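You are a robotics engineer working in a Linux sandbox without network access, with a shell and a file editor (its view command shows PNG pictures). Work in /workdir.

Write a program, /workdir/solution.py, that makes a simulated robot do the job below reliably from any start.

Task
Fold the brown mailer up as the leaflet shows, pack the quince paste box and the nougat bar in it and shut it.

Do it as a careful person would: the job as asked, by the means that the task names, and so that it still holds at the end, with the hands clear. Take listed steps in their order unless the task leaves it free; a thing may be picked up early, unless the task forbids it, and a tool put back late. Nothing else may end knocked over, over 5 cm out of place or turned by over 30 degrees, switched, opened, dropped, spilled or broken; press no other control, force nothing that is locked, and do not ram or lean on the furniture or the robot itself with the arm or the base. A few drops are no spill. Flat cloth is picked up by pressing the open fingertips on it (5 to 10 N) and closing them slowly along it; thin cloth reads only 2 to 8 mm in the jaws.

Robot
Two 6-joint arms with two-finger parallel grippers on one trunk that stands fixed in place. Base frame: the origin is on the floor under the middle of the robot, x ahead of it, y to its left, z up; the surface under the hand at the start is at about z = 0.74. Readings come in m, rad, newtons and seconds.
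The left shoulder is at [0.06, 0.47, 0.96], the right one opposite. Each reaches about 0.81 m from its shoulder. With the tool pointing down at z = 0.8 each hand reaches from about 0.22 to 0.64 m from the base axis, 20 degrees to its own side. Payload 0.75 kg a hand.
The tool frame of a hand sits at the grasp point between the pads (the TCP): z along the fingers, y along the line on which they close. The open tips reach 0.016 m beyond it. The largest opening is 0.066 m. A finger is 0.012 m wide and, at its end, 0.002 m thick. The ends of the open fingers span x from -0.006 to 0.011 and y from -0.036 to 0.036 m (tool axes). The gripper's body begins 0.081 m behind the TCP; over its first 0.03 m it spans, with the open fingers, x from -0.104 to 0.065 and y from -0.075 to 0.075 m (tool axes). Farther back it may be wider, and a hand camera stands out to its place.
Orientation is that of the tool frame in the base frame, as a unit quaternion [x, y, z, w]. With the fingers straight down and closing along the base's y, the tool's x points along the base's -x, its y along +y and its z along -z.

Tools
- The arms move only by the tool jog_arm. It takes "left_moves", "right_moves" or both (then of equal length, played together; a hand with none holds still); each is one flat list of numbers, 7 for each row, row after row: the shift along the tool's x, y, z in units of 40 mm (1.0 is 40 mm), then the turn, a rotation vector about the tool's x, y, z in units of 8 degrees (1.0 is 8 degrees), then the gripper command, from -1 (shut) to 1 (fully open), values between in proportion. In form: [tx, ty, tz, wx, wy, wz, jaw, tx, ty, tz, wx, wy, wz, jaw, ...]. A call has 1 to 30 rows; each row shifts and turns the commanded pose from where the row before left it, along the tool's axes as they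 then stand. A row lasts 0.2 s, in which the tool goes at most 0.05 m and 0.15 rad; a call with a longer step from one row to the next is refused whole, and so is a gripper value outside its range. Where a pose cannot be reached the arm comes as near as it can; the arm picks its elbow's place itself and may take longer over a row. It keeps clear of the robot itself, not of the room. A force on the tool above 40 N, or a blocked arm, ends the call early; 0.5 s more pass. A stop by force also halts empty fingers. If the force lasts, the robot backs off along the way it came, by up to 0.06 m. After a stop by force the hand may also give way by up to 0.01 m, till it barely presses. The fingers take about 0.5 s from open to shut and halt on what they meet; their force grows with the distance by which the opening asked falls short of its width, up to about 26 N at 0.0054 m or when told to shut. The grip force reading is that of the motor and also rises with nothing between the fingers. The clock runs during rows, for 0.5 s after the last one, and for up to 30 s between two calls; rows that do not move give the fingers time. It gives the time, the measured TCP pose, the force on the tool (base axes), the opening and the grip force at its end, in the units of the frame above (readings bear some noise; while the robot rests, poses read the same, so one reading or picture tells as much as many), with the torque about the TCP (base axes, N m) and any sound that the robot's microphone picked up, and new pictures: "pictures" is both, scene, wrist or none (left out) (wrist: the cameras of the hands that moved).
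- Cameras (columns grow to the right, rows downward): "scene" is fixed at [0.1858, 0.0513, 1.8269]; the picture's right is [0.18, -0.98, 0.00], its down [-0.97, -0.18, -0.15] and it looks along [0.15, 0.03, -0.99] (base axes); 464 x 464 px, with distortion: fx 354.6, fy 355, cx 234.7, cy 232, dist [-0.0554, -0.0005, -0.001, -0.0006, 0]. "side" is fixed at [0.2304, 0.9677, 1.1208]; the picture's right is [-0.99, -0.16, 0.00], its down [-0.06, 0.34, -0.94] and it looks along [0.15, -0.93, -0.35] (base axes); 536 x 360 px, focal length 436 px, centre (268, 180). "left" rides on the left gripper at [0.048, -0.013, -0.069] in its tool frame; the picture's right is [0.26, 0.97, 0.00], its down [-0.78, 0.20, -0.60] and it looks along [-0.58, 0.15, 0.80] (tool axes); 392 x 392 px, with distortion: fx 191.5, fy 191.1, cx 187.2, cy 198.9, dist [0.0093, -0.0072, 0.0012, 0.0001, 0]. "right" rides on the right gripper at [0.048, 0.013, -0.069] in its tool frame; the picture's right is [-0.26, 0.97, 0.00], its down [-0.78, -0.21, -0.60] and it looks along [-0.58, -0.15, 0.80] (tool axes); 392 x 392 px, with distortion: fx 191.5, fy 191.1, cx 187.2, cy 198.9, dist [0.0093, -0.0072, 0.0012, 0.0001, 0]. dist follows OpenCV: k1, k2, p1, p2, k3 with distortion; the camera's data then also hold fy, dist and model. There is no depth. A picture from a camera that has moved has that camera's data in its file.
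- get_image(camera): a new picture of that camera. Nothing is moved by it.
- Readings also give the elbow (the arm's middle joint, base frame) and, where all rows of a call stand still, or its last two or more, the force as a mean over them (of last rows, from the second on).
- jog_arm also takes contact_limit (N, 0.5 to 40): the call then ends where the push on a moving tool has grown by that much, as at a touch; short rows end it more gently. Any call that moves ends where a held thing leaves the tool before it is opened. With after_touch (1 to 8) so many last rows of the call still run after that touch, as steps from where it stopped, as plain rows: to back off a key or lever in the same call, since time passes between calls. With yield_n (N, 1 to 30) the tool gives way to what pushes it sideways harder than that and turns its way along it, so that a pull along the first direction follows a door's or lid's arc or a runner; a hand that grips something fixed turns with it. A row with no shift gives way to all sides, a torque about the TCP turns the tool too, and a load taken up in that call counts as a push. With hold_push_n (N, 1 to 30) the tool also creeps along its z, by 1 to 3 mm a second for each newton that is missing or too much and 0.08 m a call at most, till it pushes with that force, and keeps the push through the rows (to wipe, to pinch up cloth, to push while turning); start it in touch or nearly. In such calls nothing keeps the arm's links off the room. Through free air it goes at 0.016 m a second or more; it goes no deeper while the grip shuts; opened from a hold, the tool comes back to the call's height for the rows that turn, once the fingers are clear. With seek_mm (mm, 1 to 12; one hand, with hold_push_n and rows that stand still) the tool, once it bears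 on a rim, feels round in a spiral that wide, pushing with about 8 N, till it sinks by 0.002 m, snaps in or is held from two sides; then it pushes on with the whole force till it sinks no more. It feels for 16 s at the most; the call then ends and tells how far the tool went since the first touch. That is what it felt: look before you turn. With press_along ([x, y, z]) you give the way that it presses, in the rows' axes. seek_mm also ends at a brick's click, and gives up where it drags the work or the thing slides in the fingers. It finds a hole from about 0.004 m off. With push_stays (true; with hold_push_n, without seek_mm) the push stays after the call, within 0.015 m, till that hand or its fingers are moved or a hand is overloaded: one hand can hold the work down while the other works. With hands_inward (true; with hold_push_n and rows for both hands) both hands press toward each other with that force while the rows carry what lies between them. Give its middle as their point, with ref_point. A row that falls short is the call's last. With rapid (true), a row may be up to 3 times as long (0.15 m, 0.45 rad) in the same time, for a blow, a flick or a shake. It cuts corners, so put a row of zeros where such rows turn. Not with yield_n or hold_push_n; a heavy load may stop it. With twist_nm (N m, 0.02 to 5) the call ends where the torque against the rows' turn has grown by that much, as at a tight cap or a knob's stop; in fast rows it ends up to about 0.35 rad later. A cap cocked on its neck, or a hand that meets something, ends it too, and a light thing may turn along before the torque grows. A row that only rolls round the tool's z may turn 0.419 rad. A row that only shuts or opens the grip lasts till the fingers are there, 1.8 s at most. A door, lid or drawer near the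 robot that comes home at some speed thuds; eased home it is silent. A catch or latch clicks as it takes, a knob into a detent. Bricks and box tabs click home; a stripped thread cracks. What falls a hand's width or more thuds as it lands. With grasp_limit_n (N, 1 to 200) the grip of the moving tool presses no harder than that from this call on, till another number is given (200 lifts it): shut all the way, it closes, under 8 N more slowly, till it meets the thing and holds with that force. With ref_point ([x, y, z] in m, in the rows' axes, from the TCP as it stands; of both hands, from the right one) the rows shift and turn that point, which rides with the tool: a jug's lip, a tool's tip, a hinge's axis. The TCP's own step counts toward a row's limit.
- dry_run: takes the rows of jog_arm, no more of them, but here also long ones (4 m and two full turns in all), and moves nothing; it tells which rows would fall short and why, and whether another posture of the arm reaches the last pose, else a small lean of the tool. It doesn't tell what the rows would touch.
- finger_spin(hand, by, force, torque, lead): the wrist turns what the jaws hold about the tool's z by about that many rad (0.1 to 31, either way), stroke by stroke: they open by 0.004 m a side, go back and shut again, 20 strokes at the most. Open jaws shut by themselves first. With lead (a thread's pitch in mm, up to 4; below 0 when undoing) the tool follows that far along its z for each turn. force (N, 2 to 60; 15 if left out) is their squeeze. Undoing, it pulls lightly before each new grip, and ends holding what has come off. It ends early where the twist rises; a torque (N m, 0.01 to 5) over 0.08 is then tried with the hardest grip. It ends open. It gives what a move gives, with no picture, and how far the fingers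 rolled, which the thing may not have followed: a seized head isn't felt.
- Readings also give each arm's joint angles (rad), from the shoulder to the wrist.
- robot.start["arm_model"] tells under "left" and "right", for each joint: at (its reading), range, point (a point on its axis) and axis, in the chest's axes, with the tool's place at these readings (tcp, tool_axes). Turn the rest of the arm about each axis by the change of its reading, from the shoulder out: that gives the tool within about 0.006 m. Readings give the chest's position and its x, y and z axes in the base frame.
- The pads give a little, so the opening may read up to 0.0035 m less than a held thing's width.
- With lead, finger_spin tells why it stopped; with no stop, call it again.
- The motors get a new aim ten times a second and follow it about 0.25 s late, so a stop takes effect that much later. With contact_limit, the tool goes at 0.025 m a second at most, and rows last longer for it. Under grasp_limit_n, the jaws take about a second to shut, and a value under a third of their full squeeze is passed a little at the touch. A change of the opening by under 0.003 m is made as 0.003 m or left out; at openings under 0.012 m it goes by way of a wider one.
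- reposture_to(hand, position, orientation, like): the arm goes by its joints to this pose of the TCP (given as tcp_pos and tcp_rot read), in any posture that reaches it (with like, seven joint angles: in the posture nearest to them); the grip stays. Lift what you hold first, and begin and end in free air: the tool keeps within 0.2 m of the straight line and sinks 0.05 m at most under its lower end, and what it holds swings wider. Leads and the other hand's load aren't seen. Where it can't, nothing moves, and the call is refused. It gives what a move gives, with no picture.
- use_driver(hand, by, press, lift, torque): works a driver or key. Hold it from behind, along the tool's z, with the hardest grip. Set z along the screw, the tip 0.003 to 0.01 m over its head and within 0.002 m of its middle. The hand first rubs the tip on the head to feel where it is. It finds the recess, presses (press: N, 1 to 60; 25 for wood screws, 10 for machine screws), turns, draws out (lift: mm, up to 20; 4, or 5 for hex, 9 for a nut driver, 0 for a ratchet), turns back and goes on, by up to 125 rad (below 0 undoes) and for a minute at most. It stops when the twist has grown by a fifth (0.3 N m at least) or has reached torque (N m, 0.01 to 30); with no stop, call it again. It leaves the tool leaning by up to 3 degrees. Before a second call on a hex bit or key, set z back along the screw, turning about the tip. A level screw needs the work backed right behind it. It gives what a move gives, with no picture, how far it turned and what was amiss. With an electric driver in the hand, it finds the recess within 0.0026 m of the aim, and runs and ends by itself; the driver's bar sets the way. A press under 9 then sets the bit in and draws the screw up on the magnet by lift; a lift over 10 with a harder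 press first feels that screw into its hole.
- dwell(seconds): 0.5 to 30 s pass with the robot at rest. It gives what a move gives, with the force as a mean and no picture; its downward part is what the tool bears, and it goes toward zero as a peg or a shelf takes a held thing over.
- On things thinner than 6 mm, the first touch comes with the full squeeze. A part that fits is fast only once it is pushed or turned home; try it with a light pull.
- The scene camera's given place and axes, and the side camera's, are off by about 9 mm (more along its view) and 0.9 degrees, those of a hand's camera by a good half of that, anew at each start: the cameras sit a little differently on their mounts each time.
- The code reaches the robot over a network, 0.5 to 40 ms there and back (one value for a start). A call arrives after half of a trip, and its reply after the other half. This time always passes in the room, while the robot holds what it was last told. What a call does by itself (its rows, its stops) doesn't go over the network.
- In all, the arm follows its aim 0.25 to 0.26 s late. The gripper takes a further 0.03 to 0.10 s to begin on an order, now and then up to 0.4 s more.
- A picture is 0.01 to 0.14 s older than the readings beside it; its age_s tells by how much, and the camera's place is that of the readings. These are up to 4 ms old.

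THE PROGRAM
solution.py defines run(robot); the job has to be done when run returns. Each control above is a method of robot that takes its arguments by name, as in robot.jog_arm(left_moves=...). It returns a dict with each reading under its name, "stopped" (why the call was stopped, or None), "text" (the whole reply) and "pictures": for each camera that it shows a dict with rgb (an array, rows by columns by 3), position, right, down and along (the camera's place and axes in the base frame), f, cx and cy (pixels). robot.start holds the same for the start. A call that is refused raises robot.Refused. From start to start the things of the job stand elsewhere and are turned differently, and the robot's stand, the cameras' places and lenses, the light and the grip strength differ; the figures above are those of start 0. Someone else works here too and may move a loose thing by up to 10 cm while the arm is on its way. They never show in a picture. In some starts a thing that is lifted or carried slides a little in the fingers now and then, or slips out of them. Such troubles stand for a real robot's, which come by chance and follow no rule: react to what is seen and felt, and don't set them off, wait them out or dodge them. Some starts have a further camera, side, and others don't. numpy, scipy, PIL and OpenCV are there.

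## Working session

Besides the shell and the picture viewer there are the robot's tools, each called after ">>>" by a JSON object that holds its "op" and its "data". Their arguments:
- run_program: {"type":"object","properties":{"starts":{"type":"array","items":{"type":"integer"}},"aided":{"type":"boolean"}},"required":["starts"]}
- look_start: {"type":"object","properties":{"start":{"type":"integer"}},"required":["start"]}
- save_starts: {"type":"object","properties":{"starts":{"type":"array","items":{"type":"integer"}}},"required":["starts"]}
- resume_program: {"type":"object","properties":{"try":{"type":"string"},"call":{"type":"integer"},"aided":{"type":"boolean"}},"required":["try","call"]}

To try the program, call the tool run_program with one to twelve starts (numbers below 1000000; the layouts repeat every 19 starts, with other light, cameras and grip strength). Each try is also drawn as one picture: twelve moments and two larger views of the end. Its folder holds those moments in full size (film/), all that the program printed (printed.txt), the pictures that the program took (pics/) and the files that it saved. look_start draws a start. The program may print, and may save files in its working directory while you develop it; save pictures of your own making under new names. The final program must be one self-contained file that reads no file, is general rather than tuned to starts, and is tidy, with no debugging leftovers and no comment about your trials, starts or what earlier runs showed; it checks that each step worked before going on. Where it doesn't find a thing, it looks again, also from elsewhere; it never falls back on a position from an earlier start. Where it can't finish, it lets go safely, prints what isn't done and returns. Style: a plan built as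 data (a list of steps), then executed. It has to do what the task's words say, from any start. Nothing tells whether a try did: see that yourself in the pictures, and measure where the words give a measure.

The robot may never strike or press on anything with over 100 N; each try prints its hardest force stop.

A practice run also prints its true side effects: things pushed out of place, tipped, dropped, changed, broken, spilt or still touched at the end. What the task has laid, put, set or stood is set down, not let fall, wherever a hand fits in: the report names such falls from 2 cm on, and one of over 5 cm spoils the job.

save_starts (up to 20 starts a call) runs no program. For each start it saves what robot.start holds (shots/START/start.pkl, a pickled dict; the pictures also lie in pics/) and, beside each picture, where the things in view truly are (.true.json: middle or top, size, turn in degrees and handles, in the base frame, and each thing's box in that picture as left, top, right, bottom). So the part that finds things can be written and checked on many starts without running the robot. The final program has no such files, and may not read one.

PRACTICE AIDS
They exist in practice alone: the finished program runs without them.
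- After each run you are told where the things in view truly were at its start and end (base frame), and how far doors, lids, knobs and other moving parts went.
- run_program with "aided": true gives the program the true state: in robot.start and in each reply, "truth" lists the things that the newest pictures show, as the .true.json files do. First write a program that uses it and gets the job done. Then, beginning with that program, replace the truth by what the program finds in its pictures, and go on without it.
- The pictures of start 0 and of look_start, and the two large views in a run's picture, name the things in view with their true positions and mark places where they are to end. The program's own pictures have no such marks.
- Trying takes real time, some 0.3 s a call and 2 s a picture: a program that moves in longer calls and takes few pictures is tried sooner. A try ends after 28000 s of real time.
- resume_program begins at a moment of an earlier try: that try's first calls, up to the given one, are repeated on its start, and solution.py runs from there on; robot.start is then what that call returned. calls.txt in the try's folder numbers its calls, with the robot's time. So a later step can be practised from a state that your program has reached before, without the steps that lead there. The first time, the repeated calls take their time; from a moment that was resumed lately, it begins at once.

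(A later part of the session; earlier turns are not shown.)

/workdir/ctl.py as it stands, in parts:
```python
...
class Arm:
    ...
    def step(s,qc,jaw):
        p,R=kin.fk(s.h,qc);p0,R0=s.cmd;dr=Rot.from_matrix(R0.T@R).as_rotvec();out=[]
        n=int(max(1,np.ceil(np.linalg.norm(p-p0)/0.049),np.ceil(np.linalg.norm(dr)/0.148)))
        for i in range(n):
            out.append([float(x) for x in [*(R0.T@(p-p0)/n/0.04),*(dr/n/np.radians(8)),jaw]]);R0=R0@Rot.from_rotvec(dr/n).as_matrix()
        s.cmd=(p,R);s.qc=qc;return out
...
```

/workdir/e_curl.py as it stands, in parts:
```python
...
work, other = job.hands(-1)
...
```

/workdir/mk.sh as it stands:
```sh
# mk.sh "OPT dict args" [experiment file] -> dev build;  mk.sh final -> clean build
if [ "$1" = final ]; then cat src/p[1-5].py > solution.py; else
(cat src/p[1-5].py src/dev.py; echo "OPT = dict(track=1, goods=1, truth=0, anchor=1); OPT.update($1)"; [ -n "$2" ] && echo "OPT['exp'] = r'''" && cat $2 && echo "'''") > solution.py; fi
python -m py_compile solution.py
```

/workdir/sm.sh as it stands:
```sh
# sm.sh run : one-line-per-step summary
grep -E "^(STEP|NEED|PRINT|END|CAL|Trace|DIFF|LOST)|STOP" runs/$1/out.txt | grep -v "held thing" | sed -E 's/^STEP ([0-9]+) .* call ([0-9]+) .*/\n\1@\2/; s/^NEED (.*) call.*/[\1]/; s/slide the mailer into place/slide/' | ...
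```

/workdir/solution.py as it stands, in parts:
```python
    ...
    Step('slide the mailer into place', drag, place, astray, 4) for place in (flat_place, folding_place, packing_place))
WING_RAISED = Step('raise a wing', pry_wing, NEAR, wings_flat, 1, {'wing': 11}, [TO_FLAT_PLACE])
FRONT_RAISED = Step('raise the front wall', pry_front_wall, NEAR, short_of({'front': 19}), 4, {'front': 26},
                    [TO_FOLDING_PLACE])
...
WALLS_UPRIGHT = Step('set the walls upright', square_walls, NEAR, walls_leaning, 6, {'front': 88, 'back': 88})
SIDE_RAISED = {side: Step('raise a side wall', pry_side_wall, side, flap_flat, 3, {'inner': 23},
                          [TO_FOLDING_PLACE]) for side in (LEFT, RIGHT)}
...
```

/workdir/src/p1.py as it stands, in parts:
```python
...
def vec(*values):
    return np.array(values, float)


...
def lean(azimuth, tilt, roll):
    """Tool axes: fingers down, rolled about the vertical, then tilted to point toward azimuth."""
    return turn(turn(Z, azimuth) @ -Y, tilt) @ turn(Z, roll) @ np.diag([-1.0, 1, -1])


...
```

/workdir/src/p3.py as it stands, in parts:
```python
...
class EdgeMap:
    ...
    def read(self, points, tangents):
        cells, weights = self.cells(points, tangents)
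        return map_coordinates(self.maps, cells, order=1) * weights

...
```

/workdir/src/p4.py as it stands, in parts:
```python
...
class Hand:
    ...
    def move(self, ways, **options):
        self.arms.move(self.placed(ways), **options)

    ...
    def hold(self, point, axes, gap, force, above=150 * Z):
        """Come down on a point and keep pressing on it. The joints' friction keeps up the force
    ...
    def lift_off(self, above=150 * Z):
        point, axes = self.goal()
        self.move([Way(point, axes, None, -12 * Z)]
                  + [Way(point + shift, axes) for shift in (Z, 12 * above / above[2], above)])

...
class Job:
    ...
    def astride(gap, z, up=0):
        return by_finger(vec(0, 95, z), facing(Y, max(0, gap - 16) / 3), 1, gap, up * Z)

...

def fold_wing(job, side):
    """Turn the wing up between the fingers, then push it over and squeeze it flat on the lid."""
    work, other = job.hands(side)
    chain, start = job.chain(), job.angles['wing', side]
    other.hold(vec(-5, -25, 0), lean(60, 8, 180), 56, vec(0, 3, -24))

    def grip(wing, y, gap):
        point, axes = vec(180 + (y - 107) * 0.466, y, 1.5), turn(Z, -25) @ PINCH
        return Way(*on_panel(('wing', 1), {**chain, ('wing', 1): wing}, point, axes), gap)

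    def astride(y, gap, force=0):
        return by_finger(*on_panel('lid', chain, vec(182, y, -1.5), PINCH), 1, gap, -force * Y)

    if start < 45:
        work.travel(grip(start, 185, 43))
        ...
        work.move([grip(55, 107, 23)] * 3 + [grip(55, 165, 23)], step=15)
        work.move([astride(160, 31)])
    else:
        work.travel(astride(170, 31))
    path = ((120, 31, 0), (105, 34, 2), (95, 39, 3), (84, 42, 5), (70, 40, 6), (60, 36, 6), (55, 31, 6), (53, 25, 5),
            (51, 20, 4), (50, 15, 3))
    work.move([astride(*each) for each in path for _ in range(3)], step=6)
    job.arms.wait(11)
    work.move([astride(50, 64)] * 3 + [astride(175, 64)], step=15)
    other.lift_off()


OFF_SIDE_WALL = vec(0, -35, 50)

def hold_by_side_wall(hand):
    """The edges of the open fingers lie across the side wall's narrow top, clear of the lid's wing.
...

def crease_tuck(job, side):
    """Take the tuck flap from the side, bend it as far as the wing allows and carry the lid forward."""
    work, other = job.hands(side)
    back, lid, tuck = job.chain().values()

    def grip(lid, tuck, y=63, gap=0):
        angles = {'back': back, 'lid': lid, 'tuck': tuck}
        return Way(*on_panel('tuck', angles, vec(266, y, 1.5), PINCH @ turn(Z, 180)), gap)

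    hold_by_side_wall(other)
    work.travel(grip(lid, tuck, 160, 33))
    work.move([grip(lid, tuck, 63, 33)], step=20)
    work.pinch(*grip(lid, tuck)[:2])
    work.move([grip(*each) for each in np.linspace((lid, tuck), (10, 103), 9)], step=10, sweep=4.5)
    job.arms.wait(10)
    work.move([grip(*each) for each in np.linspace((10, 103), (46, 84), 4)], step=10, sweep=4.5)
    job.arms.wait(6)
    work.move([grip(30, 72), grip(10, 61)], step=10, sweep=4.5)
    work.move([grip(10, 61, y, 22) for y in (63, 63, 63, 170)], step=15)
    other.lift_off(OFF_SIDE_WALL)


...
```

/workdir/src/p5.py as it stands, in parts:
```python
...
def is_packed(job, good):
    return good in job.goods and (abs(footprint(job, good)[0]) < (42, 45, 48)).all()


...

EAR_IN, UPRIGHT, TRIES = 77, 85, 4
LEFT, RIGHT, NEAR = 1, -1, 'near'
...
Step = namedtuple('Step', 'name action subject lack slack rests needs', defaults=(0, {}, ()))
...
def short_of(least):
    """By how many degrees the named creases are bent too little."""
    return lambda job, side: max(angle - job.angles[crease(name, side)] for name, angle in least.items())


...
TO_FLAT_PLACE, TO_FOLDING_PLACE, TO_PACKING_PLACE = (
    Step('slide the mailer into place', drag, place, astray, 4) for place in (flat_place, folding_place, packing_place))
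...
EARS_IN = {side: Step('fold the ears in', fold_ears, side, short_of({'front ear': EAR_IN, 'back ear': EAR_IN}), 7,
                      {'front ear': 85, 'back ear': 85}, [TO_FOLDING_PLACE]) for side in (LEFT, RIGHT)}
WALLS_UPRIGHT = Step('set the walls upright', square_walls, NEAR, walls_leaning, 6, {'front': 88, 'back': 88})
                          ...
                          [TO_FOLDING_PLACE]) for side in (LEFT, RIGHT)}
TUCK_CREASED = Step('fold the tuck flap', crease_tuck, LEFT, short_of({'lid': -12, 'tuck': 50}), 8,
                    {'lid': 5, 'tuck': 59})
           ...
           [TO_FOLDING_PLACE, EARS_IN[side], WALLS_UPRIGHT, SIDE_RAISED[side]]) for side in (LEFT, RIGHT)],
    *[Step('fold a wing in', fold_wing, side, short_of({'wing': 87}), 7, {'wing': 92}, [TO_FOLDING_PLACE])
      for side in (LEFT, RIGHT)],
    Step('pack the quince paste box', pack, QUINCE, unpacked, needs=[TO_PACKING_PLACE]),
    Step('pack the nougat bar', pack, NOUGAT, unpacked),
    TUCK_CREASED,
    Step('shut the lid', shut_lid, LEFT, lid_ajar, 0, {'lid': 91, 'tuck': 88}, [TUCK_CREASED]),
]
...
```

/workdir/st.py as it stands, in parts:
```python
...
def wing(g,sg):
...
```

```bash
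cd /workdir && export OMP_NUM_THREADS=1 && python - <<'E'
s=open('src/p4.py').read()
s=s.replace("""    other.hold(vec(-5, -25, 0), lean(60, 8, 180), 56, vec(0, 3, -24))

    def grip(wing""","""    filled = any(is_packed(job, good) for good in job.goods)
    if filled:
        hold_by_side_wall(other)
    else:
        other.hold(vec(-5, -25, 0), lean(60, 8, 180), 56, vec(0, 3, -24))

    def grip(wing""")
s=s.replace("""    work.move([astride(50, 64)] * 3 + [astride(175, 64)], step=15)
    other.lift_off()
""","""    work.move([astride(50, 64)] * 3 + [astride(175, 64)], step=15)
    other.lift_off(OFF_SIDE_WALL if filled else 150 * Z)
""")
a=s.index("def fold_wing(");b=s.index("OFF_SIDE_WALL = ");c=s.index("def crease_tuck(")
s=s[:a]+s[b:c]+s[a:b]+s[c:]
open('src/p4.py','w').write(s)
s=open('src/p5.py').read()
s=s.replace("EAR_IN, UPRIGHT, TRIES = 77, 85, 4","EAR_IN, UPRIGHT, TRIES = 83, 85, 4")
s=s.replace("""{'front ear': 85, 'back ear': 85}, [TO""","""{'front ear': 89, 'back ear': 89}, [TO""")
s=s.replace("""TUCK_CREASED = Step(""","""WINGS_IN = [Step('fold a wing in', fold_wing, side, short_of({'wing': 89}), 6, {'wing': 97}) for side in (LEFT, RIGHT)]
TUCK_CREASED = Step(""")
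s=s.replace("""    *[Step('fold a wing in', fold_wing, side, short_of({'wing': 87}), 7, {'wing': 92}, [TO_FOLDING_PLACE])
      for side in (LEFT, RIGHT)],
""","""    *[step._replace(needs=[TO_FOLDING_PLACE]) for step in WINGS_IN],
""")
s=s.replace("{'lid': 91, 'tuck': 88}, [TUCK_CREASED])","{'lid': 91, 'tuck': 88}, [*WINGS_IN, TUCK_CREASED])")
open('src/p5.py','w').write(s)
E
python fake.py 330 0 3 4,-2 | cut -c1-200; sh mk.sh "track=1,goods=1,truth=0"
```

```text
survey                           t=74 reach 556 margin 20 lf+/goods(38,0.54) rf-/goods(38,0.54) ldummy/leaf(41,0.5) rdummy/leaf(41,0.5) ldummy/deck(43,0.42)
lift the back wall               t=166 reach 548 margin 16 rf-/lid(-27,0.47) rf-/tuck(-19,0.46) rrail/tuck(-19,0.46) rf+/lid(-9,0.46) rf-/wingR(-1,0.46)
fold the ears in                 t=378 reach 527 margin 13 lrail/deck(9,0.32)
roll a side wall in              t=605 reach 519 margin 23 hands(7,'rail|cam',0.73)
roll a side wall in              t=728 reach 518 margin 22 hands(8,'cam|rail',0.73)
slide the mailer into place      t=867 reach 590 margin 10
1045.000000000001 318
```

>>> {"op": "run_program", "data": {"starts": [15,16,17,18,19,20,21,22], "aided": true}}

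```text
start 15: the program ran to its end; ended at 1514 s after 577 calls; force stops 0; side effects: none; picture: runs/063_start15/film.png
truly, at the start (base frame, m): brown mailer middle [0.298, -0.08, 0.741], turned -90.0 degrees; quince paste box middle [0.356, -0.481, 0.749], turned -169.0 degrees; brown mailer inside top [0.302, -0.08, 0.743], turned -90.0 degrees; nougat bar middle [0.327, 0.285, 0.749], turned -2.0 degrees; brown mailer left back ear middle [0.385, 0.035, 0.741], turned to 0.0 degrees (shut 90.0, open 0.0); brown mailer left outer wall middle [0.298, 0.045, 0.741], turned to -0.0 degrees (shut 90.0, open 0.0); brown mailer left wall top middle [0.298, 0.08, 0.741], turned to 0.0 degrees (shut 90.0, open 0.0); brown mailer left inner wall middle [0.298, 0.114, 0.741], turned to 0.0 degrees (shut 90.0, open 0.0); brown mailer left lid wing middle [0.473, 0.025, 0.741], turned to 0.0 degrees (shut 90.0, open 0.0); brown mailer back wall middle [0.386, -0.08, 0.741], turned to -0.0 degrees (shut 90.0, open 0.0); brown mailer left front ear middle [0.211, 0.035, 0.741], turned to -0.0 degrees (shut 90.0, open 0.0); brown mailer lid middle [0.472, -0.08, 0.741], turned to -0.0 degrees (shut 90.0, open 0.0); brown mailer front wall middle [0.21, -0.08, 0.741], turned to 0.0 degrees (shut 90.0, open 0.0); brown mailer right inner wall middle [0.298, -0.274, 0.741], turned to 0.0 degrees (shut 90.0, open 0.0); brown mailer right wall top middle [0.298, -0.24, 0.741], turned to 0.0 degrees (shut 90.0, open 0.0); brown mailer tuck flap middle [0.555, -0.08, 0.741], turned to -0.0 degrees (shut 90.0, open 0.0)
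truly, at the end (base frame, m): brown mailer middle [0.361, 0.024, 0.741], turned -92.0 degrees; quince paste box middle [0.386, 0.021, 0.752], turned -93.0 degrees; brown mailer inside top [0.365, 0.024, 0.743], turned -92.0 degrees; nougat bar middle [0.334, 0.022, 0.752], turned -93.0 degrees; brown mailer left wall top middle [0.365, 0.114, 0.805], turned to 90.2 degrees (shut 90.0, open 0.0); brown mailer right wall top middle [0.357, -0.066, 0.804], turned to 91.6 degrees (shut 90.0, open 0.0); brown mailer left back ear middle [0.396, 0.112, 0.771], turned to 89.5 degrees (shut 90.0, open 0.0); brown mailer right back ear middle [0.388, -0.068, 0.771], turned to 89.5 degrees (shut 90.0, open 0.0); brown mailer left outer wall middle [0.365, 0.117, 0.773], turned to 89.6 degrees (shut 90.0, open 0.0); brown mailer right outer wall middle [0.357, -0.07, 0.773], turned to 89.6 degrees (shut 90.0, open 0.0); brown mailer left lid wing middle [0.366, 0.103, 0.779], turned to 95.3 degrees (shut 90.0, open 0.0); brown mailer right lid wing middle [0.359, -0.056, 0.779], turned to 95.8 degrees (shut 90.0, open 0.0); brown mailer left inner wall middle [0.365, 0.11, 0.774], turned to 89.2 degrees (shut 90.0, open 0.0); brown mailer right inner wall middle [0.357, -0.063, 0.773], turned to 87.8 degrees (shut 90.0, open 0.0); brown mailer left front ear middle [0.333, 0.115, 0.772], turned to 89.5 degrees (shut 90.0, open 0.0); brown mailer right front ear middle [0.325, -0.065, 0.772], turned to 89.5 degrees (shut 90.0, open 0.0)
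truly, parts that move: brown mailer left back ear turns from 90 (shut) to 0 (open) degrees: 0 at the start, -44.4 to 144.3 on the way, 89.5 at the end; brown mailer left outer wall turns from 90 (shut) to 0 (open) degrees: -0 at the start, -0.1 to 90.4 on the way, 89.6 at the end; brown mailer left wall top turns from 90 (shut) to 0 (open) degrees: 0 at the start, -0.1 to 99.6 on the way, 90.2 at the end; brown mailer left inner wall turns from 90 (shut) to 0 (open) degrees: 0 at the start, 0 to 109.9 on the way, 89.2 at the end; brown mailer left lid wing turns from 90 (shut) to 0 (open) degrees: 0 at the start, -1.1 to 163 on the way, 95.3 at the end; brown mailer back wall turns from 90 (shut) to 0 (open) degrees: -0 at the start, -0.1 to 162.9 on the way, 91 at the end; brown mailer left front ear turns from 90 (shut) to 0 (open) degrees: -0 at the start, -35.7 to 145.1 on the way, 89.5 at the end; brown mailer lid turns from 90 (shut) to 0 (open) degrees: -0 at the start, -87.1 to 91.4 on the way, 91.4 at the end
The mailer is folded, packed and shut.

start 16: the program ran to its end; ended at 1660 s after 600 calls; force stops 0; side effects: none; picture: runs/063_start16/film.png
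truly, at the start (base frame, m): brown mailer middle [0.348, 0.02, 0.741], turned -90.0 degrees; quince paste box middle [0.358, -0.381, 0.749], turned 108.0 degrees; brown mailer inside top [0.352, 0.02, 0.743], turned -90.0 degrees; nougat bar middle [0.392, 0.396, 0.749], turned -118.0 degrees; brown mailer right wall top middle [0.348, -0.14, 0.741], turned to 0.0 degrees (shut 90.0, open 0.0); brown mailer right inner wall middle [0.348, -0.174, 0.741], turned to 0.0 degrees (shut 90.0, open 0.0); brown mailer right outer wall middle [0.348, -0.105, 0.741], turned to -0.0 degrees (shut 90.0, open 0.0); brown mailer right front ear middle [0.261, -0.095, 0.741], turned to -0.0 degrees (shut 90.0, open 0.0); brown mailer left wall top middle [0.348, 0.18, 0.741], turned to 0.0 degrees (shut 90.0, open 0.0); brown mailer left outer wall middle [0.348, 0.145, 0.741], turned to -0.0 degrees (shut 90.0, open 0.0); brown mailer left inner wall middle [0.348, 0.214, 0.741], turned to 0.0 degrees (shut 90.0, open 0.0); brown mailer left front ear middle [0.261, 0.135, 0.741], turned to -0.0 degrees (shut 90.0, open 0.0); brown mailer right back ear middle [0.435, -0.095, 0.741], turned to 0.0 degrees (shut 90.0, open 0.0); brown mailer left back ear middle [0.435, 0.135, 0.741], turned to 0.0 degrees (shut 90.0, open 0.0); brown mailer front wall middle [0.26, 0.02, 0.741], turned to 0.0 degrees (shut 90.0, open 0.0); brown mailer back wall middle [0.436, 0.02, 0.741], turned to -0.0 degrees (shut 90.0, open 0.0)
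truly, at the end (base frame, m): brown mailer middle [0.388, 0.016, 0.741], turned -84.0 degrees; quince paste box middle [0.358, -0.381, 0.749], turned 108.0 degrees; brown mailer inside top [0.392, 0.017, 0.743], turned -84.0 degrees; nougat bar middle [0.392, 0.396, 0.749], turned -118.0 degrees; brown mailer left lid wing middle [0.454, 0.106, 0.861], turned to 89.2 degrees (shut 90.0, open 0.0); brown mailer right lid wing middle [0.474, -0.069, 0.859], turned to 60.2 degrees (shut 90.0, open 0.0); brown mailer left wall top middle [0.379, 0.106, 0.804], turned to 90.5 degrees (shut 90.0, open 0.0); brown mailer right wall top middle [0.397, -0.073, 0.804], turned to 91.6 degrees (shut 90.0, open 0.0); brown mailer left back ear middle [0.41, 0.109, 0.771], turned to 89.5 degrees (shut 90.0, open 0.0); brown mailer left outer wall middle [0.379, 0.109, 0.773], turned to 89.6 degrees (shut 90.0, open 0.0); brown mailer tuck flap middle [0.534, 0.031, 0.908], turned to 0.1 degrees (shut 90.0, open 0.0); brown mailer left inner wall middle [0.38, 0.102, 0.773], turned to 88.9 degrees (shut 90.0, open 0.0); brown mailer right outer wall middle [0.398, -0.077, 0.773], turned to 89.6 degrees (shut 90.0, open 0.0); brown mailer right back ear middle [0.428, -0.07, 0.771], turned to 89.5 degrees (shut 90.0, open 0.0); brown mailer right inner wall middle [0.397, -0.07, 0.773], turned to 87.7 degrees (shut 90.0, open 0.0); brown mailer lid middle [0.479, 0.026, 0.846], turned to -42.3 degrees (shut 90.0, open 0.0)
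truly, parts that move: brown mailer right wall top turns from 90 (shut) to 0 (open) degrees: 0 at the start, -0.3 to 99.9 on the way, 91.6 at the end; brown mailer right inner wall turns from 90 (shut) to 0 (open) degrees: 0 at the start, 0 to 110.2 on the way, 87.7 at the end; brown mailer right outer wall turns from 90 (shut) to 0 (open) degrees: -0 at the start, -0.1 to 90.4 on the way, 89.6 at the end; brown mailer right front ear turns from 90 (shut) to 0 (open) degrees: -0 at the start, -49.7 to 145.5 on the way, 89.5 at the end; brown mailer left wall top turns from 90 (shut) to 0 (open) degrees: 0 at the start, -0.1 to 98.4 on the way, 90.5 at the end; brown mailer left outer wall turns from 90 (shut) to 0 (open) degrees: -0 at the start, -0.1 to 90.5 on the way, 89.6 at the end; brown mailer left inner wall turns from 90 (shut) to 0 (open) degrees: 0 at the start, 0 to 109.8 on the way, 88.9 at the end; brown mailer left front ear turns from 90 (shut) to 0 (open) degrees: -0 at the start, -49.7 to 143.7 on the way, 89.5 at the end
Stopped: 4 attempts to fold a wing in have failed. Not done: fold a wing in; pack the quince paste box; pack the nougat bar; fold the tuck flap; shut the lid

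start 17: the program ran to its end; ended at 1838 s after 693 calls; force stops 0; side effects: none; picture: runs/063_start17/film.png
truly, at the start (base frame, m): brown mailer middle [0.344, 0.117, 0.741], turned -91.0 degrees; quince paste box middle [0.376, -0.259, 0.749], turned -107.0 degrees; brown mailer inside top [0.348, 0.117, 0.743], turned -91.0 degrees; nougat bar middle [0.414, 0.528, 0.749], turned -100.0 degrees; brown mailer left inner wall middle [0.348, 0.311, 0.741], turned to 0.0 degrees (shut 90.0, open 0.0); brown mailer left wall top middle [0.347, 0.277, 0.741], turned to 0.0 degrees (shut 90.0, open 0.0); brown mailer left outer wall middle [0.346, 0.242, 0.741], turned to -0.0 degrees (shut 90.0, open 0.0); brown mailer left back ear middle [0.433, 0.23, 0.741], turned to 0.0 degrees (shut 90.0, open 0.0); brown mailer right wall top middle [0.34, -0.043, 0.741], turned to 0.0 degrees (shut 90.0, open 0.0); brown mailer right outer wall middle [0.341, -0.008, 0.741], turned to -0.0 degrees (shut 90.0, open 0.0); brown mailer right inner wall middle [0.339, -0.077, 0.741], turned to 0.0 degrees (shut 90.0, open 0.0); brown mailer right back ear middle [0.428, 0.0, 0.741], turned to 0.0 degrees (shut 90.0, open 0.0); brown mailer left front ear middle [0.26, 0.234, 0.741], turned to -0.0 degrees (shut 90.0, open 0.0); brown mailer right front ear middle [0.254, 0.004, 0.741], turned to -0.0 degrees (shut 90.0, open 0.0); brown mailer left lid wing middle [0.521, 0.218, 0.741], turned to 0.0 degrees (shut 90.0, open 0.0); brown mailer back wall middle [0.432, 0.115, 0.741], turned to -0.0 degrees (shut 90.0, open 0.0)
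truly, at the end (base frame, m): brown mailer middle [0.356, 0.03, 0.742], turned -90.0 degrees; quince paste box middle [0.38, 0.027, 0.752], turned -91.0 degrees; brown mailer inside top [0.36, 0.03, 0.743], turned -90.0 degrees; nougat bar middle [0.327, 0.033, 0.752], turned 90.0 degrees; brown mailer right wall top middle [0.355, -0.061, 0.804], turned to 94.9 degrees (shut 90.0, open 0.0); brown mailer left wall top middle [0.357, 0.12, 0.804], turned to 92.1 degrees (shut 90.0, open 0.0); brown mailer right back ear middle [0.386, -0.061, 0.771], turned to 89.5 degrees (shut 90.0, open 0.0); brown mailer left back ear middle [0.388, 0.119, 0.771], turned to 89.5 degrees (shut 90.0, open 0.0); brown mailer right outer wall middle [0.355, -0.064, 0.773], turned to 89.6 degrees (shut 90.0, open 0.0); brown mailer left outer wall middle [0.357, 0.123, 0.773], turned to 89.6 degrees (shut 90.0, open 0.0); brown mailer right lid wing middle [0.357, -0.05, 0.779], turned to 97.1 degrees (shut 90.0, open 0.0); brown mailer left lid wing middle [0.358, 0.11, 0.779], turned to 95.1 degrees (shut 90.0, open 0.0); brown mailer right inner wall middle [0.355, -0.057, 0.773], turned to 84.5 degrees (shut 90.0, open 0.0); brown mailer left inner wall middle [0.357, 0.116, 0.773], turned to 87.2 degrees (shut 90.0, open 0.0); brown mailer right front ear middle [0.324, -0.06, 0.772], turned to 89.5 degrees (shut 90.0, open 0.0); brown mailer left front ear middle [0.325, 0.12, 0.772], turned to 89.5 degrees (shut 90.0, open 0.0)
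truly, parts that move: brown mailer left inner wall turns from 90 (shut) to 0 (open) degrees: 0 at the start, 0 to 110.5 on the way, 87.2 at the end; brown mailer left wall top turns from 90 (shut) to 0 (open) degrees: 0 at the start, -0.6 to 98.8 on the way, 92.1 at the end; brown mailer left outer wall turns from 90 (shut) to 0 (open) degrees: -0 at the start, -0.1 to 90.4 on the way, 89.6 at the end; brown mailer left back ear turns from 90 (shut) to 0 (open) degrees: 0 at the start, -78.8 to 147.1 on the way, 89.5 at the end; brown mailer right wall top turns from 90 (shut) to 0 (open) degrees: 0 at the start, -0.6 to 98.2 on the way, 94.9 at the end; brown mailer right outer wall turns from 90 (shut) to 0 (open) degrees: -0 at the start, -0.1 to 90.4 on the way, 89.6 at the end; brown mailer right inner wall turns from 90 (shut) to 0 (open) degrees: 0 at the start, -0.1 to 109.6 on the way, 84.5 at the end; brown mailer right back ear turns from 90 (shut) to 0 (open) degrees: 0 at the start, -44.5 to 144.1 on the way, 89.5 at the end
The mailer is folded, packed and shut.

start 18: the program ran to its end; ended at 1510 s after 571 calls; force stops 0; side effects: none; picture: runs/063_start18/film.png
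truly, at the start (base frame, m): brown mailer middle [0.298, 0.12, 0.741], turned -90.0 degrees; quince paste box middle [0.336, -0.284, 0.749], turned 95.0 degrees; brown mailer inside top [0.302, 0.12, 0.743], turned -90.0 degrees; nougat bar middle [0.361, 0.46, 0.749], turned 2.0 degrees; brown mailer right back ear middle [0.385, 0.005, 0.741], turned to 0.0 degrees (shut 90.0, open 0.0); brown mailer right outer wall middle [0.298, -0.005, 0.741], turned to -0.0 degrees (shut 90.0, open 0.0); brown mailer right wall top middle [0.298, -0.04, 0.741], turned to 0.0 degrees (shut 90.0, open 0.0); brown mailer right inner wall middle [0.298, -0.074, 0.741], turned to 0.0 degrees (shut 90.0, open 0.0); brown mailer right lid wing middle [0.473, 0.015, 0.741], turned to 0.0 degrees (shut 90.0, open 0.0); brown mailer back wall middle [0.386, 0.12, 0.741], turned to -0.0 degrees (shut 90.0, open 0.0); brown mailer right front ear middle [0.211, 0.005, 0.741], turned to -0.0 degrees (shut 90.0, open 0.0); brown mailer lid middle [0.472, 0.12, 0.741], turned to -0.0 degrees (shut 90.0, open 0.0); brown mailer left back ear middle [0.385, 0.235, 0.741], turned to 0.0 degrees (shut 90.0, open 0.0); brown mailer left wall top middle [0.298, 0.28, 0.741], turned to 0.0 degrees (shut 90.0, open 0.0); brown mailer front wall middle [0.21, 0.12, 0.741], turned to 0.0 degrees (shut 90.0, open 0.0); brown mailer left inner wall middle [0.298, 0.314, 0.741], turned to 0.0 degrees (shut 90.0, open 0.0)
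truly, at the end (base frame, m): brown mailer middle [0.36, 0.021, 0.742], turned -89.0 degrees; quince paste box middle [0.385, 0.018, 0.752], turned 91.0 degrees; brown mailer inside top [0.364, 0.021, 0.743], turned -89.0 degrees; nougat bar middle [0.333, 0.023, 0.752], turned -90.0 degrees; brown mailer right wall top middle [0.361, -0.069, 0.804], turned to 95.0 degrees (shut 90.0, open 0.0); brown mailer left wall top middle [0.359, 0.111, 0.804], turned to 91.1 degrees (shut 90.0, open 0.0); brown mailer right back ear middle [0.391, -0.069, 0.771], turned to 89.5 degrees (shut 90.0, open 0.0); brown mailer right outer wall middle [0.361, -0.073, 0.773], turned to 89.6 degrees (shut 90.0, open 0.0); brown mailer left back ear middle [0.39, 0.111, 0.771], turned to 89.5 degrees (shut 90.0, open 0.0); brown mailer right lid wing middle [0.361, -0.06, 0.779], turned to 92.6 degrees (shut 90.0, open 0.0); brown mailer left outer wall middle [0.359, 0.114, 0.773], turned to 89.6 degrees (shut 90.0, open 0.0); brown mailer right inner wall middle [0.361, -0.066, 0.773], turned to 84.9 degrees (shut 90.0, open 0.0); brown mailer left lid wing middle [0.36, 0.101, 0.779], turned to 94.5 degrees (shut 90.0, open 0.0); brown mailer left inner wall middle [0.359, 0.107, 0.773], turned to 88.2 degrees (shut 90.0, open 0.0); brown mailer right front ear middle [0.329, -0.07, 0.772], turned to 89.5 degrees (shut 90.0, open 0.0); brown mailer left front ear middle [0.327, 0.111, 0.772], turned to 89.5 degrees (shut 90.0, open 0.0)
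truly, parts that move: brown mailer right back ear turns from 90 (shut) to 0 (open) degrees: 0 at the start, -44.3 to 145.9 on the way, 89.5 at the end; brown mailer right outer wall turns from 90 (shut) to 0 (open) degrees: -0 at the start, -0.1 to 90.5 on the way, 89.6 at the end; brown mailer right wall top turns from 90 (shut) to 0 (open) degrees: 0 at the start, -0.1 to 98.2 on the way, 95 at the end; brown mailer right inner wall turns from 90 (shut) to 0 (open) degrees: 0 at the start, 0 to 110.6 on the way, 84.9 at the end; brown mailer right lid wing turns from 90 (shut) to 0 (open) degrees: 0 at the start, -1 to 161.4 on the way, 92.6 at the end; brown mailer back wall turns from 90 (shut) to 0 (open) degrees: -0 at the start, -0.1 to 162.7 on the way, 91.1 at the end; brown mailer right front ear turns from 90 (shut) to 0 (open) degrees: -0 at the start, -48.7 to 143.9 on the way, 89.5 at the end; brown mailer lid turns from 90 (shut) to 0 (open) degrees: -0 at the start, -86.2 to 91.3 on the way, 91.3 at the end
The mailer is folded, packed and shut.

start 19: the program ran to its end; ended at 1770 s after 666 calls; force stops 0; side effects: none; picture: runs/063_start19/film.png
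truly, at the start (base frame, m): brown mailer middle [0.297, 0.061, 0.741], turned -89.0 degrees; quince paste box middle [0.348, -0.318, 0.749], turned 33.0 degrees; brown mailer inside top [0.301, 0.061, 0.743], turned -89.0 degrees; nougat bar middle [0.305, 0.479, 0.749], turned 19.0 degrees; brown mailer right back ear middle [0.385, -0.053, 0.741], turned to 0.0 degrees (shut 90.0, open 0.0); brown mailer right wall top middle [0.299, -0.099, 0.741], turned to 0.0 degrees (shut 90.0, open 0.0); brown mailer right outer wall middle [0.299, -0.064, 0.741], turned to -0.0 degrees (shut 90.0, open 0.0); brown mailer right inner wall middle [0.3, -0.133, 0.741], turned to 0.0 degrees (shut 90.0, open 0.0); brown mailer right lid wing middle [0.473, -0.042, 0.741], turned to 0.0 degrees (shut 90.0, open 0.0); brown mailer right front ear middle [0.212, -0.055, 0.741], turned to -0.0 degrees (shut 90.0, open 0.0); brown mailer back wall middle [0.385, 0.062, 0.741], turned to -0.0 degrees (shut 90.0, open 0.0); brown mailer left inner wall middle [0.295, 0.255, 0.741], turned to 0.0 degrees (shut 90.0, open 0.0); brown mailer left wall top middle [0.295, 0.221, 0.741], turned to 0.0 degrees (shut 90.0, open 0.0); brown mailer lid middle [0.472, 0.063, 0.741], turned to -0.0 degrees (shut 90.0, open 0.0); brown mailer left back ear middle [0.383, 0.177, 0.741], turned to 0.0 degrees (shut 90.0, open 0.0); brown mailer front wall middle [0.21, 0.06, 0.741], turned to 0.0 degrees (shut 90.0, open 0.0)
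truly, at the end (base frame, m): brown mailer middle [0.368, 0.026, 0.741], turned -92.0 degrees; quince paste box middle [0.394, 0.024, 0.752], turned 87.0 degrees; brown mailer inside top [0.372, 0.026, 0.743], turned -92.0 degrees; nougat bar middle [0.342, 0.029, 0.752], turned -92.0 degrees; brown mailer right wall top middle [0.365, -0.064, 0.804], turned to 94.9 degrees (shut 90.0, open 0.0); brown mailer left wall top middle [0.372, 0.117, 0.805], turned to 90.2 degrees (shut 90.0, open 0.0); brown mailer right back ear middle [0.396, -0.065, 0.771], turned to 89.5 degrees (shut 90.0, open 0.0); brown mailer left back ear middle [0.402, 0.115, 0.771], turned to 89.5 degrees (shut 90.0, open 0.0); brown mailer right outer wall middle [0.365, -0.067, 0.773], turned to 89.6 degrees (shut 90.0, open 0.0); brown mailer left outer wall middle [0.372, 0.12, 0.773], turned to 89.6 degrees (shut 90.0, open 0.0); brown mailer right lid wing middle [0.367, -0.054, 0.779], turned to 93.2 degrees (shut 90.0, open 0.0); brown mailer left lid wing middle [0.372, 0.108, 0.779], turned to 91.4 degrees (shut 90.0, open 0.0); brown mailer right inner wall middle [0.366, -0.06, 0.773], turned to 85.2 degrees (shut 90.0, open 0.0); brown mailer left inner wall middle [0.371, 0.113, 0.774], turned to 89.2 degrees (shut 90.0, open 0.0); brown mailer right front ear middle [0.334, -0.063, 0.772], turned to 89.5 degrees (shut 90.0, open 0.0); brown mailer left front ear middle [0.34, 0.118, 0.772], turned to 89.5 degrees (shut 90.0, open 0.0)
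truly, parts that move: brown mailer right back ear turns from 90 (shut) to 0 (open) degrees: 0 at the start, -44.5 to 145.4 on the way, 89.5 at the end; brown mailer right wall top turns from 90 (shut) to 0 (open) degrees: 0 at the start, -0.2 to 99.4 on the way, 94.9 at the end; brown mailer right outer wall turns from 90 (shut) to 0 (open) degrees: -0 at the start, -0.1 to 90.4 on the way, 89.6 at the end; brown mailer right inner wall turns from 90 (shut) to 0 (open) degrees: 0 at the start, -0.1 to 109.7 on the way, 85.2 at the end; brown mailer right lid wing turns from 90 (shut) to 0 (open) degrees: 0 at the start, -2.2 to 160.5 on the way, 93.2 at the end; brown mailer right front ear turns from 90 (shut) to 0 (open) degrees: -0 at the start, -54.6 to 146 on the way, 89.5 at the end; brown mailer back wall turns from 90 (shut) to 0 (open) degrees: -0 at the start, -0.1 to 162.9 on the way, 90.9 at the end; brown mailer left inner wall turns from 90 (shut) to 0 (open) degrees: 0 at the start, 0 to 110.8 on the way, 89.2 at the end
The mailer is folded, packed and shut.

start 20: the program ran to its end; ended at 1670 s after 625 calls; force stops 0; side effects: none; picture: runs/063_start20/film.png
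truly, at the start (base frame, m): brown mailer middle [0.346, 0.109, 0.741], turned -89.0 degrees; quince paste box middle [0.408, -0.261, 0.749], turned 19.0 degrees; brown mailer inside top [0.35, 0.109, 0.743], turned -89.0 degrees; nougat bar middle [0.426, 0.564, 0.749], turned -78.0 degrees; brown mailer right wall top middle [0.348, -0.051, 0.741], turned to 0.0 degrees (shut 90.0, open 0.0); brown mailer right outer wall middle [0.347, -0.016, 0.741], turned to -0.0 degrees (shut 90.0, open 0.0); brown mailer right inner wall middle [0.348, -0.085, 0.741], turned to 0.0 degrees (shut 90.0, open 0.0); brown mailer right back ear middle [0.434, -0.005, 0.741], turned to 0.0 degrees (shut 90.0, open 0.0); brown mailer right front ear middle [0.261, -0.007, 0.741], turned to -0.0 degrees (shut 90.0, open 0.0); brown mailer left inner wall middle [0.343, 0.303, 0.741], turned to 0.0 degrees (shut 90.0, open 0.0); brown mailer left wall top middle [0.344, 0.269, 0.741], turned to 0.0 degrees (shut 90.0, open 0.0); brown mailer back wall middle [0.434, 0.11, 0.741], turned to -0.0 degrees (shut 90.0, open 0.0); brown mailer right lid wing middle [0.522, 0.006, 0.741], turned to 0.0 degrees (shut 90.0, open 0.0); brown mailer left outer wall middle [0.344, 0.234, 0.741], turned to -0.0 degrees (shut 90.0, open 0.0); brown mailer front wall middle [0.258, 0.108, 0.741], turned to 0.0 degrees (shut 90.0, open 0.0); brown mailer left front ear middle [0.258, 0.223, 0.741], turned to -0.0 degrees (shut 90.0, open 0.0)
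truly, at the end (base frame, m): brown mailer middle [0.36, 0.029, 0.742], turned -90.0 degrees; quince paste box middle [0.386, 0.031, 0.752], turned 90.0 degrees; brown mailer inside top [0.364, 0.029, 0.743], turned -90.0 degrees; nougat bar middle [0.332, 0.031, 0.752], turned 90.0 degrees; brown mailer right wall top middle [0.36, -0.061, 0.804], turned to 95.0 degrees (shut 90.0, open 0.0); brown mailer left wall top middle [0.361, 0.119, 0.804], turned to 90.7 degrees (shut 90.0, open 0.0); brown mailer right back ear middle [0.391, -0.061, 0.771], turned to 89.5 degrees (shut 90.0, open 0.0); brown mailer right outer wall middle [0.36, -0.064, 0.773], turned to 89.6 degrees (shut 90.0, open 0.0); brown mailer left back ear middle [0.392, 0.119, 0.771], turned to 89.5 degrees (shut 90.0, open 0.0); brown mailer right lid wing middle [0.361, -0.051, 0.779], turned to 93.6 degrees (shut 90.0, open 0.0); brown mailer left outer wall middle [0.361, 0.123, 0.773], turned to 89.6 degrees (shut 90.0, open 0.0); brown mailer right inner wall middle [0.36, -0.057, 0.773], turned to 84.8 degrees (shut 90.0, open 0.0); brown mailer left lid wing middle [0.362, 0.109, 0.779], turned to 95.8 degrees (shut 90.0, open 0.0); brown mailer left inner wall middle [0.361, 0.116, 0.773], turned to 88.7 degrees (shut 90.0, open 0.0); brown mailer right front ear middle [0.328, -0.061, 0.772], turned to 89.5 degrees (shut 90.0, open 0.0); brown mailer left front ear middle [0.329, 0.119, 0.772], turned to 89.5 degrees (shut 90.0, open 0.0)
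truly, parts that move: brown mailer right wall top turns from 90 (shut) to 0 (open) degrees: 0 at the start, -0.4 to 99.9 on the way, 95 at the end; brown mailer right outer wall turns from 90 (shut) to 0 (open) degrees: -0 at the start, -0.1 to 90.4 on the way, 89.6 at the end; brown mailer right inner wall turns from 90 (shut) to 0 (open) degrees: 0 at the start, 0 to 109.9 on the way, 84.8 at the end; brown mailer right back ear turns from 90 (shut) to 0 (open) degrees: 0 at the start, -44.4 to 143.9 on the way, 89.5 at the end; brown mailer right front ear turns from 90 (shut) to 0 (open) degrees: -0 at the start, -46.8 to 145.3 on the way, 89.5 at the end; brown mailer left inner wall turns from 90 (shut) to 0 (open) degrees: 0 at the start, 0 to 110.1 on the way, 88.7 at the end; brown mailer left wall top turns from 90 (shut) to 0 (open) degrees: 0 at the start, 0 to 99.5 on the way, 90.7 at the end; brown mailer back wall turns from 90 (shut) to 0 (open) degrees: -0 at the start, -0.1 to 162.9 on the way, 90.9 at the end
The mailer is folded, packed and shut.

start 21: the program ran to its end; ended at 1457 s after 553 calls; force stops 0; side effects: none; picture: runs/063_start21/film.png
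truly, at the start (base frame, m): brown mailer middle [0.348, -0.03, 0.741], turned -90.0 degrees; quince paste box middle [0.394, -0.431, 0.749], turned -124.0 degrees; brown mailer inside top [0.352, -0.03, 0.743], turned -90.0 degrees; nougat bar middle [0.403, 0.301, 0.749], turned 1.0 degrees; brown mailer right inner wall middle [0.348, -0.224, 0.741], turned to 0.0 degrees (shut 90.0, open 0.0); brown mailer right wall top middle [0.348, -0.19, 0.741], turned to 0.0 degrees (shut 90.0, open 0.0); brown mailer right outer wall middle [0.348, -0.155, 0.741], turned to -0.0 degrees (shut 90.0, open 0.0); brown mailer right back ear middle [0.435, -0.145, 0.741], turned to 0.0 degrees (shut 90.0, open 0.0); brown mailer right lid wing middle [0.523, -0.135, 0.741], turned to 0.0 degrees (shut 90.0, open 0.0); brown mailer right front ear middle [0.261, -0.145, 0.741], turned to -0.0 degrees (shut 90.0, open 0.0); brown mailer left front ear middle [0.261, 0.085, 0.741], turned to -0.0 degrees (shut 90.0, open 0.0); brown mailer left outer wall middle [0.348, 0.095, 0.741], turned to -0.0 degrees (shut 90.0, open 0.0); brown mailer front wall middle [0.26, -0.03, 0.741], turned to 0.0 degrees (shut 90.0, open 0.0); brown mailer left wall top middle [0.348, 0.13, 0.741], turned to 0.0 degrees (shut 90.0, open 0.0); brown mailer back wall middle [0.436, -0.03, 0.741], turned to -0.0 degrees (shut 90.0, open 0.0); brown mailer left inner wall middle [0.348, 0.164, 0.741], turned to 0.0 degrees (shut 90.0, open 0.0)
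truly, at the end (base frame, m): brown mailer middle [0.366, 0.021, 0.741], turned -92.0 degrees; quince paste box middle [0.391, 0.018, 0.752], turned -93.0 degrees; brown mailer inside top [0.37, 0.021, 0.743], turned -92.0 degrees; nougat bar middle [0.339, 0.02, 0.752], turned -93.0 degrees; brown mailer left wall top middle [0.369, 0.111, 0.804], turned to 91.1 degrees (shut 90.0, open 0.0); brown mailer right wall top middle [0.362, -0.069, 0.804], turned to 94.9 degrees (shut 90.0, open 0.0); brown mailer left back ear middle [0.4, 0.11, 0.771], turned to 89.5 degrees (shut 90.0, open 0.0); brown mailer right back ear middle [0.393, -0.07, 0.771], turned to 89.5 degrees (shut 90.0, open 0.0); brown mailer left outer wall middle [0.369, 0.114, 0.773], turned to 89.6 degrees (shut 90.0, open 0.0); brown mailer right outer wall middle [0.362, -0.073, 0.773], turned to 89.6 degrees (shut 90.0, open 0.0); brown mailer left lid wing middle [0.369, 0.1, 0.779], turned to 95.8 degrees (shut 90.0, open 0.0); brown mailer right lid wing middle [0.364, -0.059, 0.779], turned to 95.8 degrees (shut 90.0, open 0.0); brown mailer left inner wall middle [0.369, 0.107, 0.773], turned to 88.3 degrees (shut 90.0, open 0.0); brown mailer right inner wall middle [0.362, -0.066, 0.773], turned to 85.0 degrees (shut 90.0, open 0.0); brown mailer left front ear middle [0.337, 0.112, 0.772], turned to 89.5 degrees (shut 90.0, open 0.0); brown mailer right front ear middle [0.331, -0.068, 0.772], turned to 89.5 degrees (shut 90.0, open 0.0)
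truly, parts that move: brown mailer right inner wall turns from 90 (shut) to 0 (open) degrees: 0 at the start, 0 to 108.7 on the way, 85 at the end; brown mailer right wall top turns from 90 (shut) to 0 (open) degrees: 0 at the start, -0.4 to 99.7 on the way, 94.9 at the end; brown mailer right outer wall turns from 90 (shut) to 0 (open) degrees: -0 at the start, -0.1 to 90.4 on the way, 89.6 at the end; brown mailer right back ear turns from 90 (shut) to 0 (open) degrees: 0 at the start, -78.8 to 144.2 on the way, 89.5 at the end; brown mailer right lid wing turns from 90 (shut) to 0 (open) degrees: 0 at the start, -0.5 to 161.6 on the way, 95.8 at the end; brown mailer right front ear turns from 90 (shut) to 0 (open) degrees: -0 at the start, -50.2 to 144.2 on the way, 89.5 at the end; brown mailer left front ear turns from 90 (shut) to 0 (open) degrees: -0 at the start, -50.2 to 144.5 on the way, 89.5 at the end; brown mailer left outer wall turns from 90 (shut) to 0 (open) degrees: -0 at the start, -0.1 to 91 on the way, 89.6 at the end
The mailer is folded, packed and shut.

start 22: the program ran to its end; ended at 1614 s after 617 calls; force stops 0; side effects: none; picture: runs/063_start22/film.png
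truly, at the start (base frame, m): brown mailer middle [0.292, 0.019, 0.741], turned -89.0 degrees; quince paste box middle [0.309, -0.386, 0.749], turned 25.0 degrees; brown mailer inside top [0.296, 0.019, 0.743], turned -89.0 degrees; nougat bar middle [0.342, 0.415, 0.749], turned 145.0 degrees; brown mailer left back ear middle [0.377, 0.135, 0.741], turned to 0.0 degrees (shut 90.0, open 0.0); brown mailer right outer wall middle [0.293, -0.106, 0.741], turned to -0.0 degrees (shut 90.0, open 0.0); brown mailer right back ear middle [0.38, -0.095, 0.741], turned to 0.0 degrees (shut 90.0, open 0.0); brown mailer right wall top middle [0.293, -0.141, 0.741], turned to 0.0 degrees (shut 90.0, open 0.0); brown mailer left inner wall middle [0.29, 0.213, 0.741], turned to 0.0 degrees (shut 90.0, open 0.0); brown mailer left wall top middle [0.29, 0.179, 0.741], turned to 0.0 degrees (shut 90.0, open 0.0); brown mailer left outer wall middle [0.291, 0.144, 0.741], turned to -0.0 degrees (shut 90.0, open 0.0); brown mailer right inner wall middle [0.294, -0.175, 0.741], turned to 0.0 degrees (shut 90.0, open 0.0); brown mailer left lid wing middle [0.466, 0.126, 0.741], turned to 0.0 degrees (shut 90.0, open 0.0); brown mailer right front ear middle [0.206, -0.097, 0.741], turned to -0.0 degrees (shut 90.0, open 0.0); brown mailer right lid wing middle [0.468, -0.084, 0.741], turned to 0.0 degrees (shut 90.0, open 0.0); brown mailer back wall middle [0.38, 0.02, 0.741], turned to -0.0 degrees (shut 90.0, open 0.0)
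truly, at the end (base frame, m): brown mailer middle [0.361, 0.029, 0.742], turned -93.0 degrees; quince paste box middle [0.386, 0.027, 0.752], turned 87.0 degrees; brown mailer inside top [0.365, 0.028, 0.743], turned -93.0 degrees; nougat bar middle [0.334, 0.033, 0.752], turned 88.0 degrees; brown mailer right wall top middle [0.357, -0.062, 0.804], turned to 94.9 degrees (shut 90.0, open 0.0); brown mailer left wall top middle [0.365, 0.119, 0.805], turned to 90.2 degrees (shut 90.0, open 0.0); brown mailer right back ear middle [0.388, -0.063, 0.771], turned to 89.5 degrees (shut 90.0, open 0.0); brown mailer right outer wall middle [0.357, -0.065, 0.773], turned to 89.6 degrees (shut 90.0, open 0.0); brown mailer left back ear middle [0.396, 0.117, 0.771], turned to 89.5 degrees (shut 90.0, open 0.0); brown mailer left outer wall middle [0.365, 0.122, 0.773], turned to 89.6 degrees (shut 90.0, open 0.0); brown mailer right lid wing middle [0.359, -0.052, 0.779], turned to 93.2 degrees (shut 90.0, open 0.0); brown mailer right inner wall middle [0.357, -0.058, 0.773], turned to 84.8 degrees (shut 90.0, open 0.0); brown mailer left lid wing middle [0.366, 0.108, 0.779], turned to 95.8 degrees (shut 90.0, open 0.0); brown mailer left inner wall middle [0.365, 0.115, 0.773], turned to 89.1 degrees (shut 90.0, open 0.0); brown mailer right front ear middle [0.325, -0.06, 0.772], turned to 89.5 degrees (shut 90.0, open 0.0); brown mailer left front ear middle [0.333, 0.12, 0.772], turned to 89.5 degrees (shut 90.0, open 0.0)
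truly, parts that move: brown mailer left back ear turns from 90 (shut) to 0 (open) degrees: 0 at the start, -44.5 to 146.2 on the way, 89.5 at the end; brown mailer right outer wall turns from 90 (shut) to 0 (open) degrees: -0 at the start, -0.1 to 90.4 on the way, 89.6 at the end; brown mailer right back ear turns from 90 (shut) to 0 (open) degrees: 0 at the start, -78.8 to 144.2 on the way, 89.5 at the end; brown mailer right wall top turns from 90 (shut) to 0 (open) degrees: 0 at the start, -0.3 to 98.6 on the way, 94.9 at the end; brown mailer left inner wall turns from 90 (shut) to 0 (open) degrees: 0 at the start, 0 to 110.1 on the way, 89.1 at the end; brown mailer left wall top turns from 90 (shut) to 0 (open) degrees: 0 at the start, -0.4 to 99.4 on the way, 90.2 at the end; brown mailer left outer wall turns from 90 (shut) to 0 (open) degrees: -0 at the start, -0.1 to 90.5 on the way, 89.6 at the end; brown mailer right inner wall turns from 90 (shut) to 0 (open) degrees: 0 at the start, -0.1 to 110.4 on the way, 84.8 at the end
pack the nougat bar: the nougat bar is not in the fingers
The mailer is folded, packed and shut.
```

```bash
cd /workdir
cp -r src src_bak063; sh mk.sh final; cp solution.py good_063.py; for s in 15 16 17 18 19 20 21 22; do echo "== $s"; grep -E "^(STEP|NEED|PRINT|LOST|SEEN|Trace)|STOP" runs/063_start$s/out.txt | grep -v "held thing" | sed -E 's/^STEP ([0-9]+) .*/ \1/; s/^NEED (.*) call.*/[\1]/; s/slide the mailer into place/slide/; s/^SEEN.*/./; s/raise the front wall/front/; s/raise a side wall/side/; s/raise a wing/wing/' | cut -c1-100 | tr -d '\n'; echo; done
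```

```text
== 15
 0.. 1. 2. 3[slide].[wing].. 4[slide].[front].. 5[slide].. 6. 7. 8[set the walls upright].[side].. 9[side].. 10. 11. 12[slide].. 13. 14. 15.PRINT The mailer is folded, packed and shut.
== 16
 0.. 1. 2. 3[slide].[wing].. 4[slide].[front]... 5. 6[slide].. 7. 8[set the walls upright].[side].. 9[side].. 10..[slide]..[slide].. 11..[slide]...PRINT Stopped: 4 attempts to fold a wing in have failed. Not done: fold a wing in; pack the quince p
== 17
 0.. 1. 2. 3[slide].[wing].. 4[slide].[front]... 5[slide].. 6. 7. 8[set the walls upright].[side].. 9[side].. 10.[slide].. 11..[slide].. 12[slide].. 13. 14. 15..PRINT The mailer is folded, packed and shut.
== 18
 0.. 1. 2. 3[slide].[wing].. 4[slide].[front].. 5. 6[slide].. 7. 8[set the walls upright].[side].. 9[side].. 10. 11. 12[slide].. 13. 14. 15.PRINT The mailer is folded, packed and shut.
== 19
 0.. 1. 2. 3[slide].[wing].. 4[slide].[front].. 5[slide].. 6. 7. 8[set the walls upright].[side].. 9[side].. 10...[slide].. 11.. 12[slide].. 13. 14. 15.PRINT The mailer is folded, packed and shut.
== 20
 0.. 1. 2. 3[slide].[wing].. 4[slide].[front].. 5[slide].. 6. 7. 8[set the walls upright].[side].. 9[side].. 10. 11..[slide]... 12[slide].. 13. 14. 15.PRINT The mailer is folded, packed and shut.
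== 21
 0.. 1. 2. 3[slide].[wing].. 4[slide].[front].. 5[slide].. 6. 7. 8[set the walls upright].[side].. 9[side].. 10. 11. 12[slide].. 13. 14. 15.PRINT The mailer is folded, packed and shut.
== 22
 0.. 1. 2. 3[slide].[wing].. 4[slide].[front].[slide]... 5. 6. 7. 8[set the walls upright].[side].. 9[side].. 10. 11. 12[slide].. 13PRINT pack the nougat bar: the nougat bar is not in the fingers.. 14. 15.PRINT The mailer is folded, packed and shut.
```

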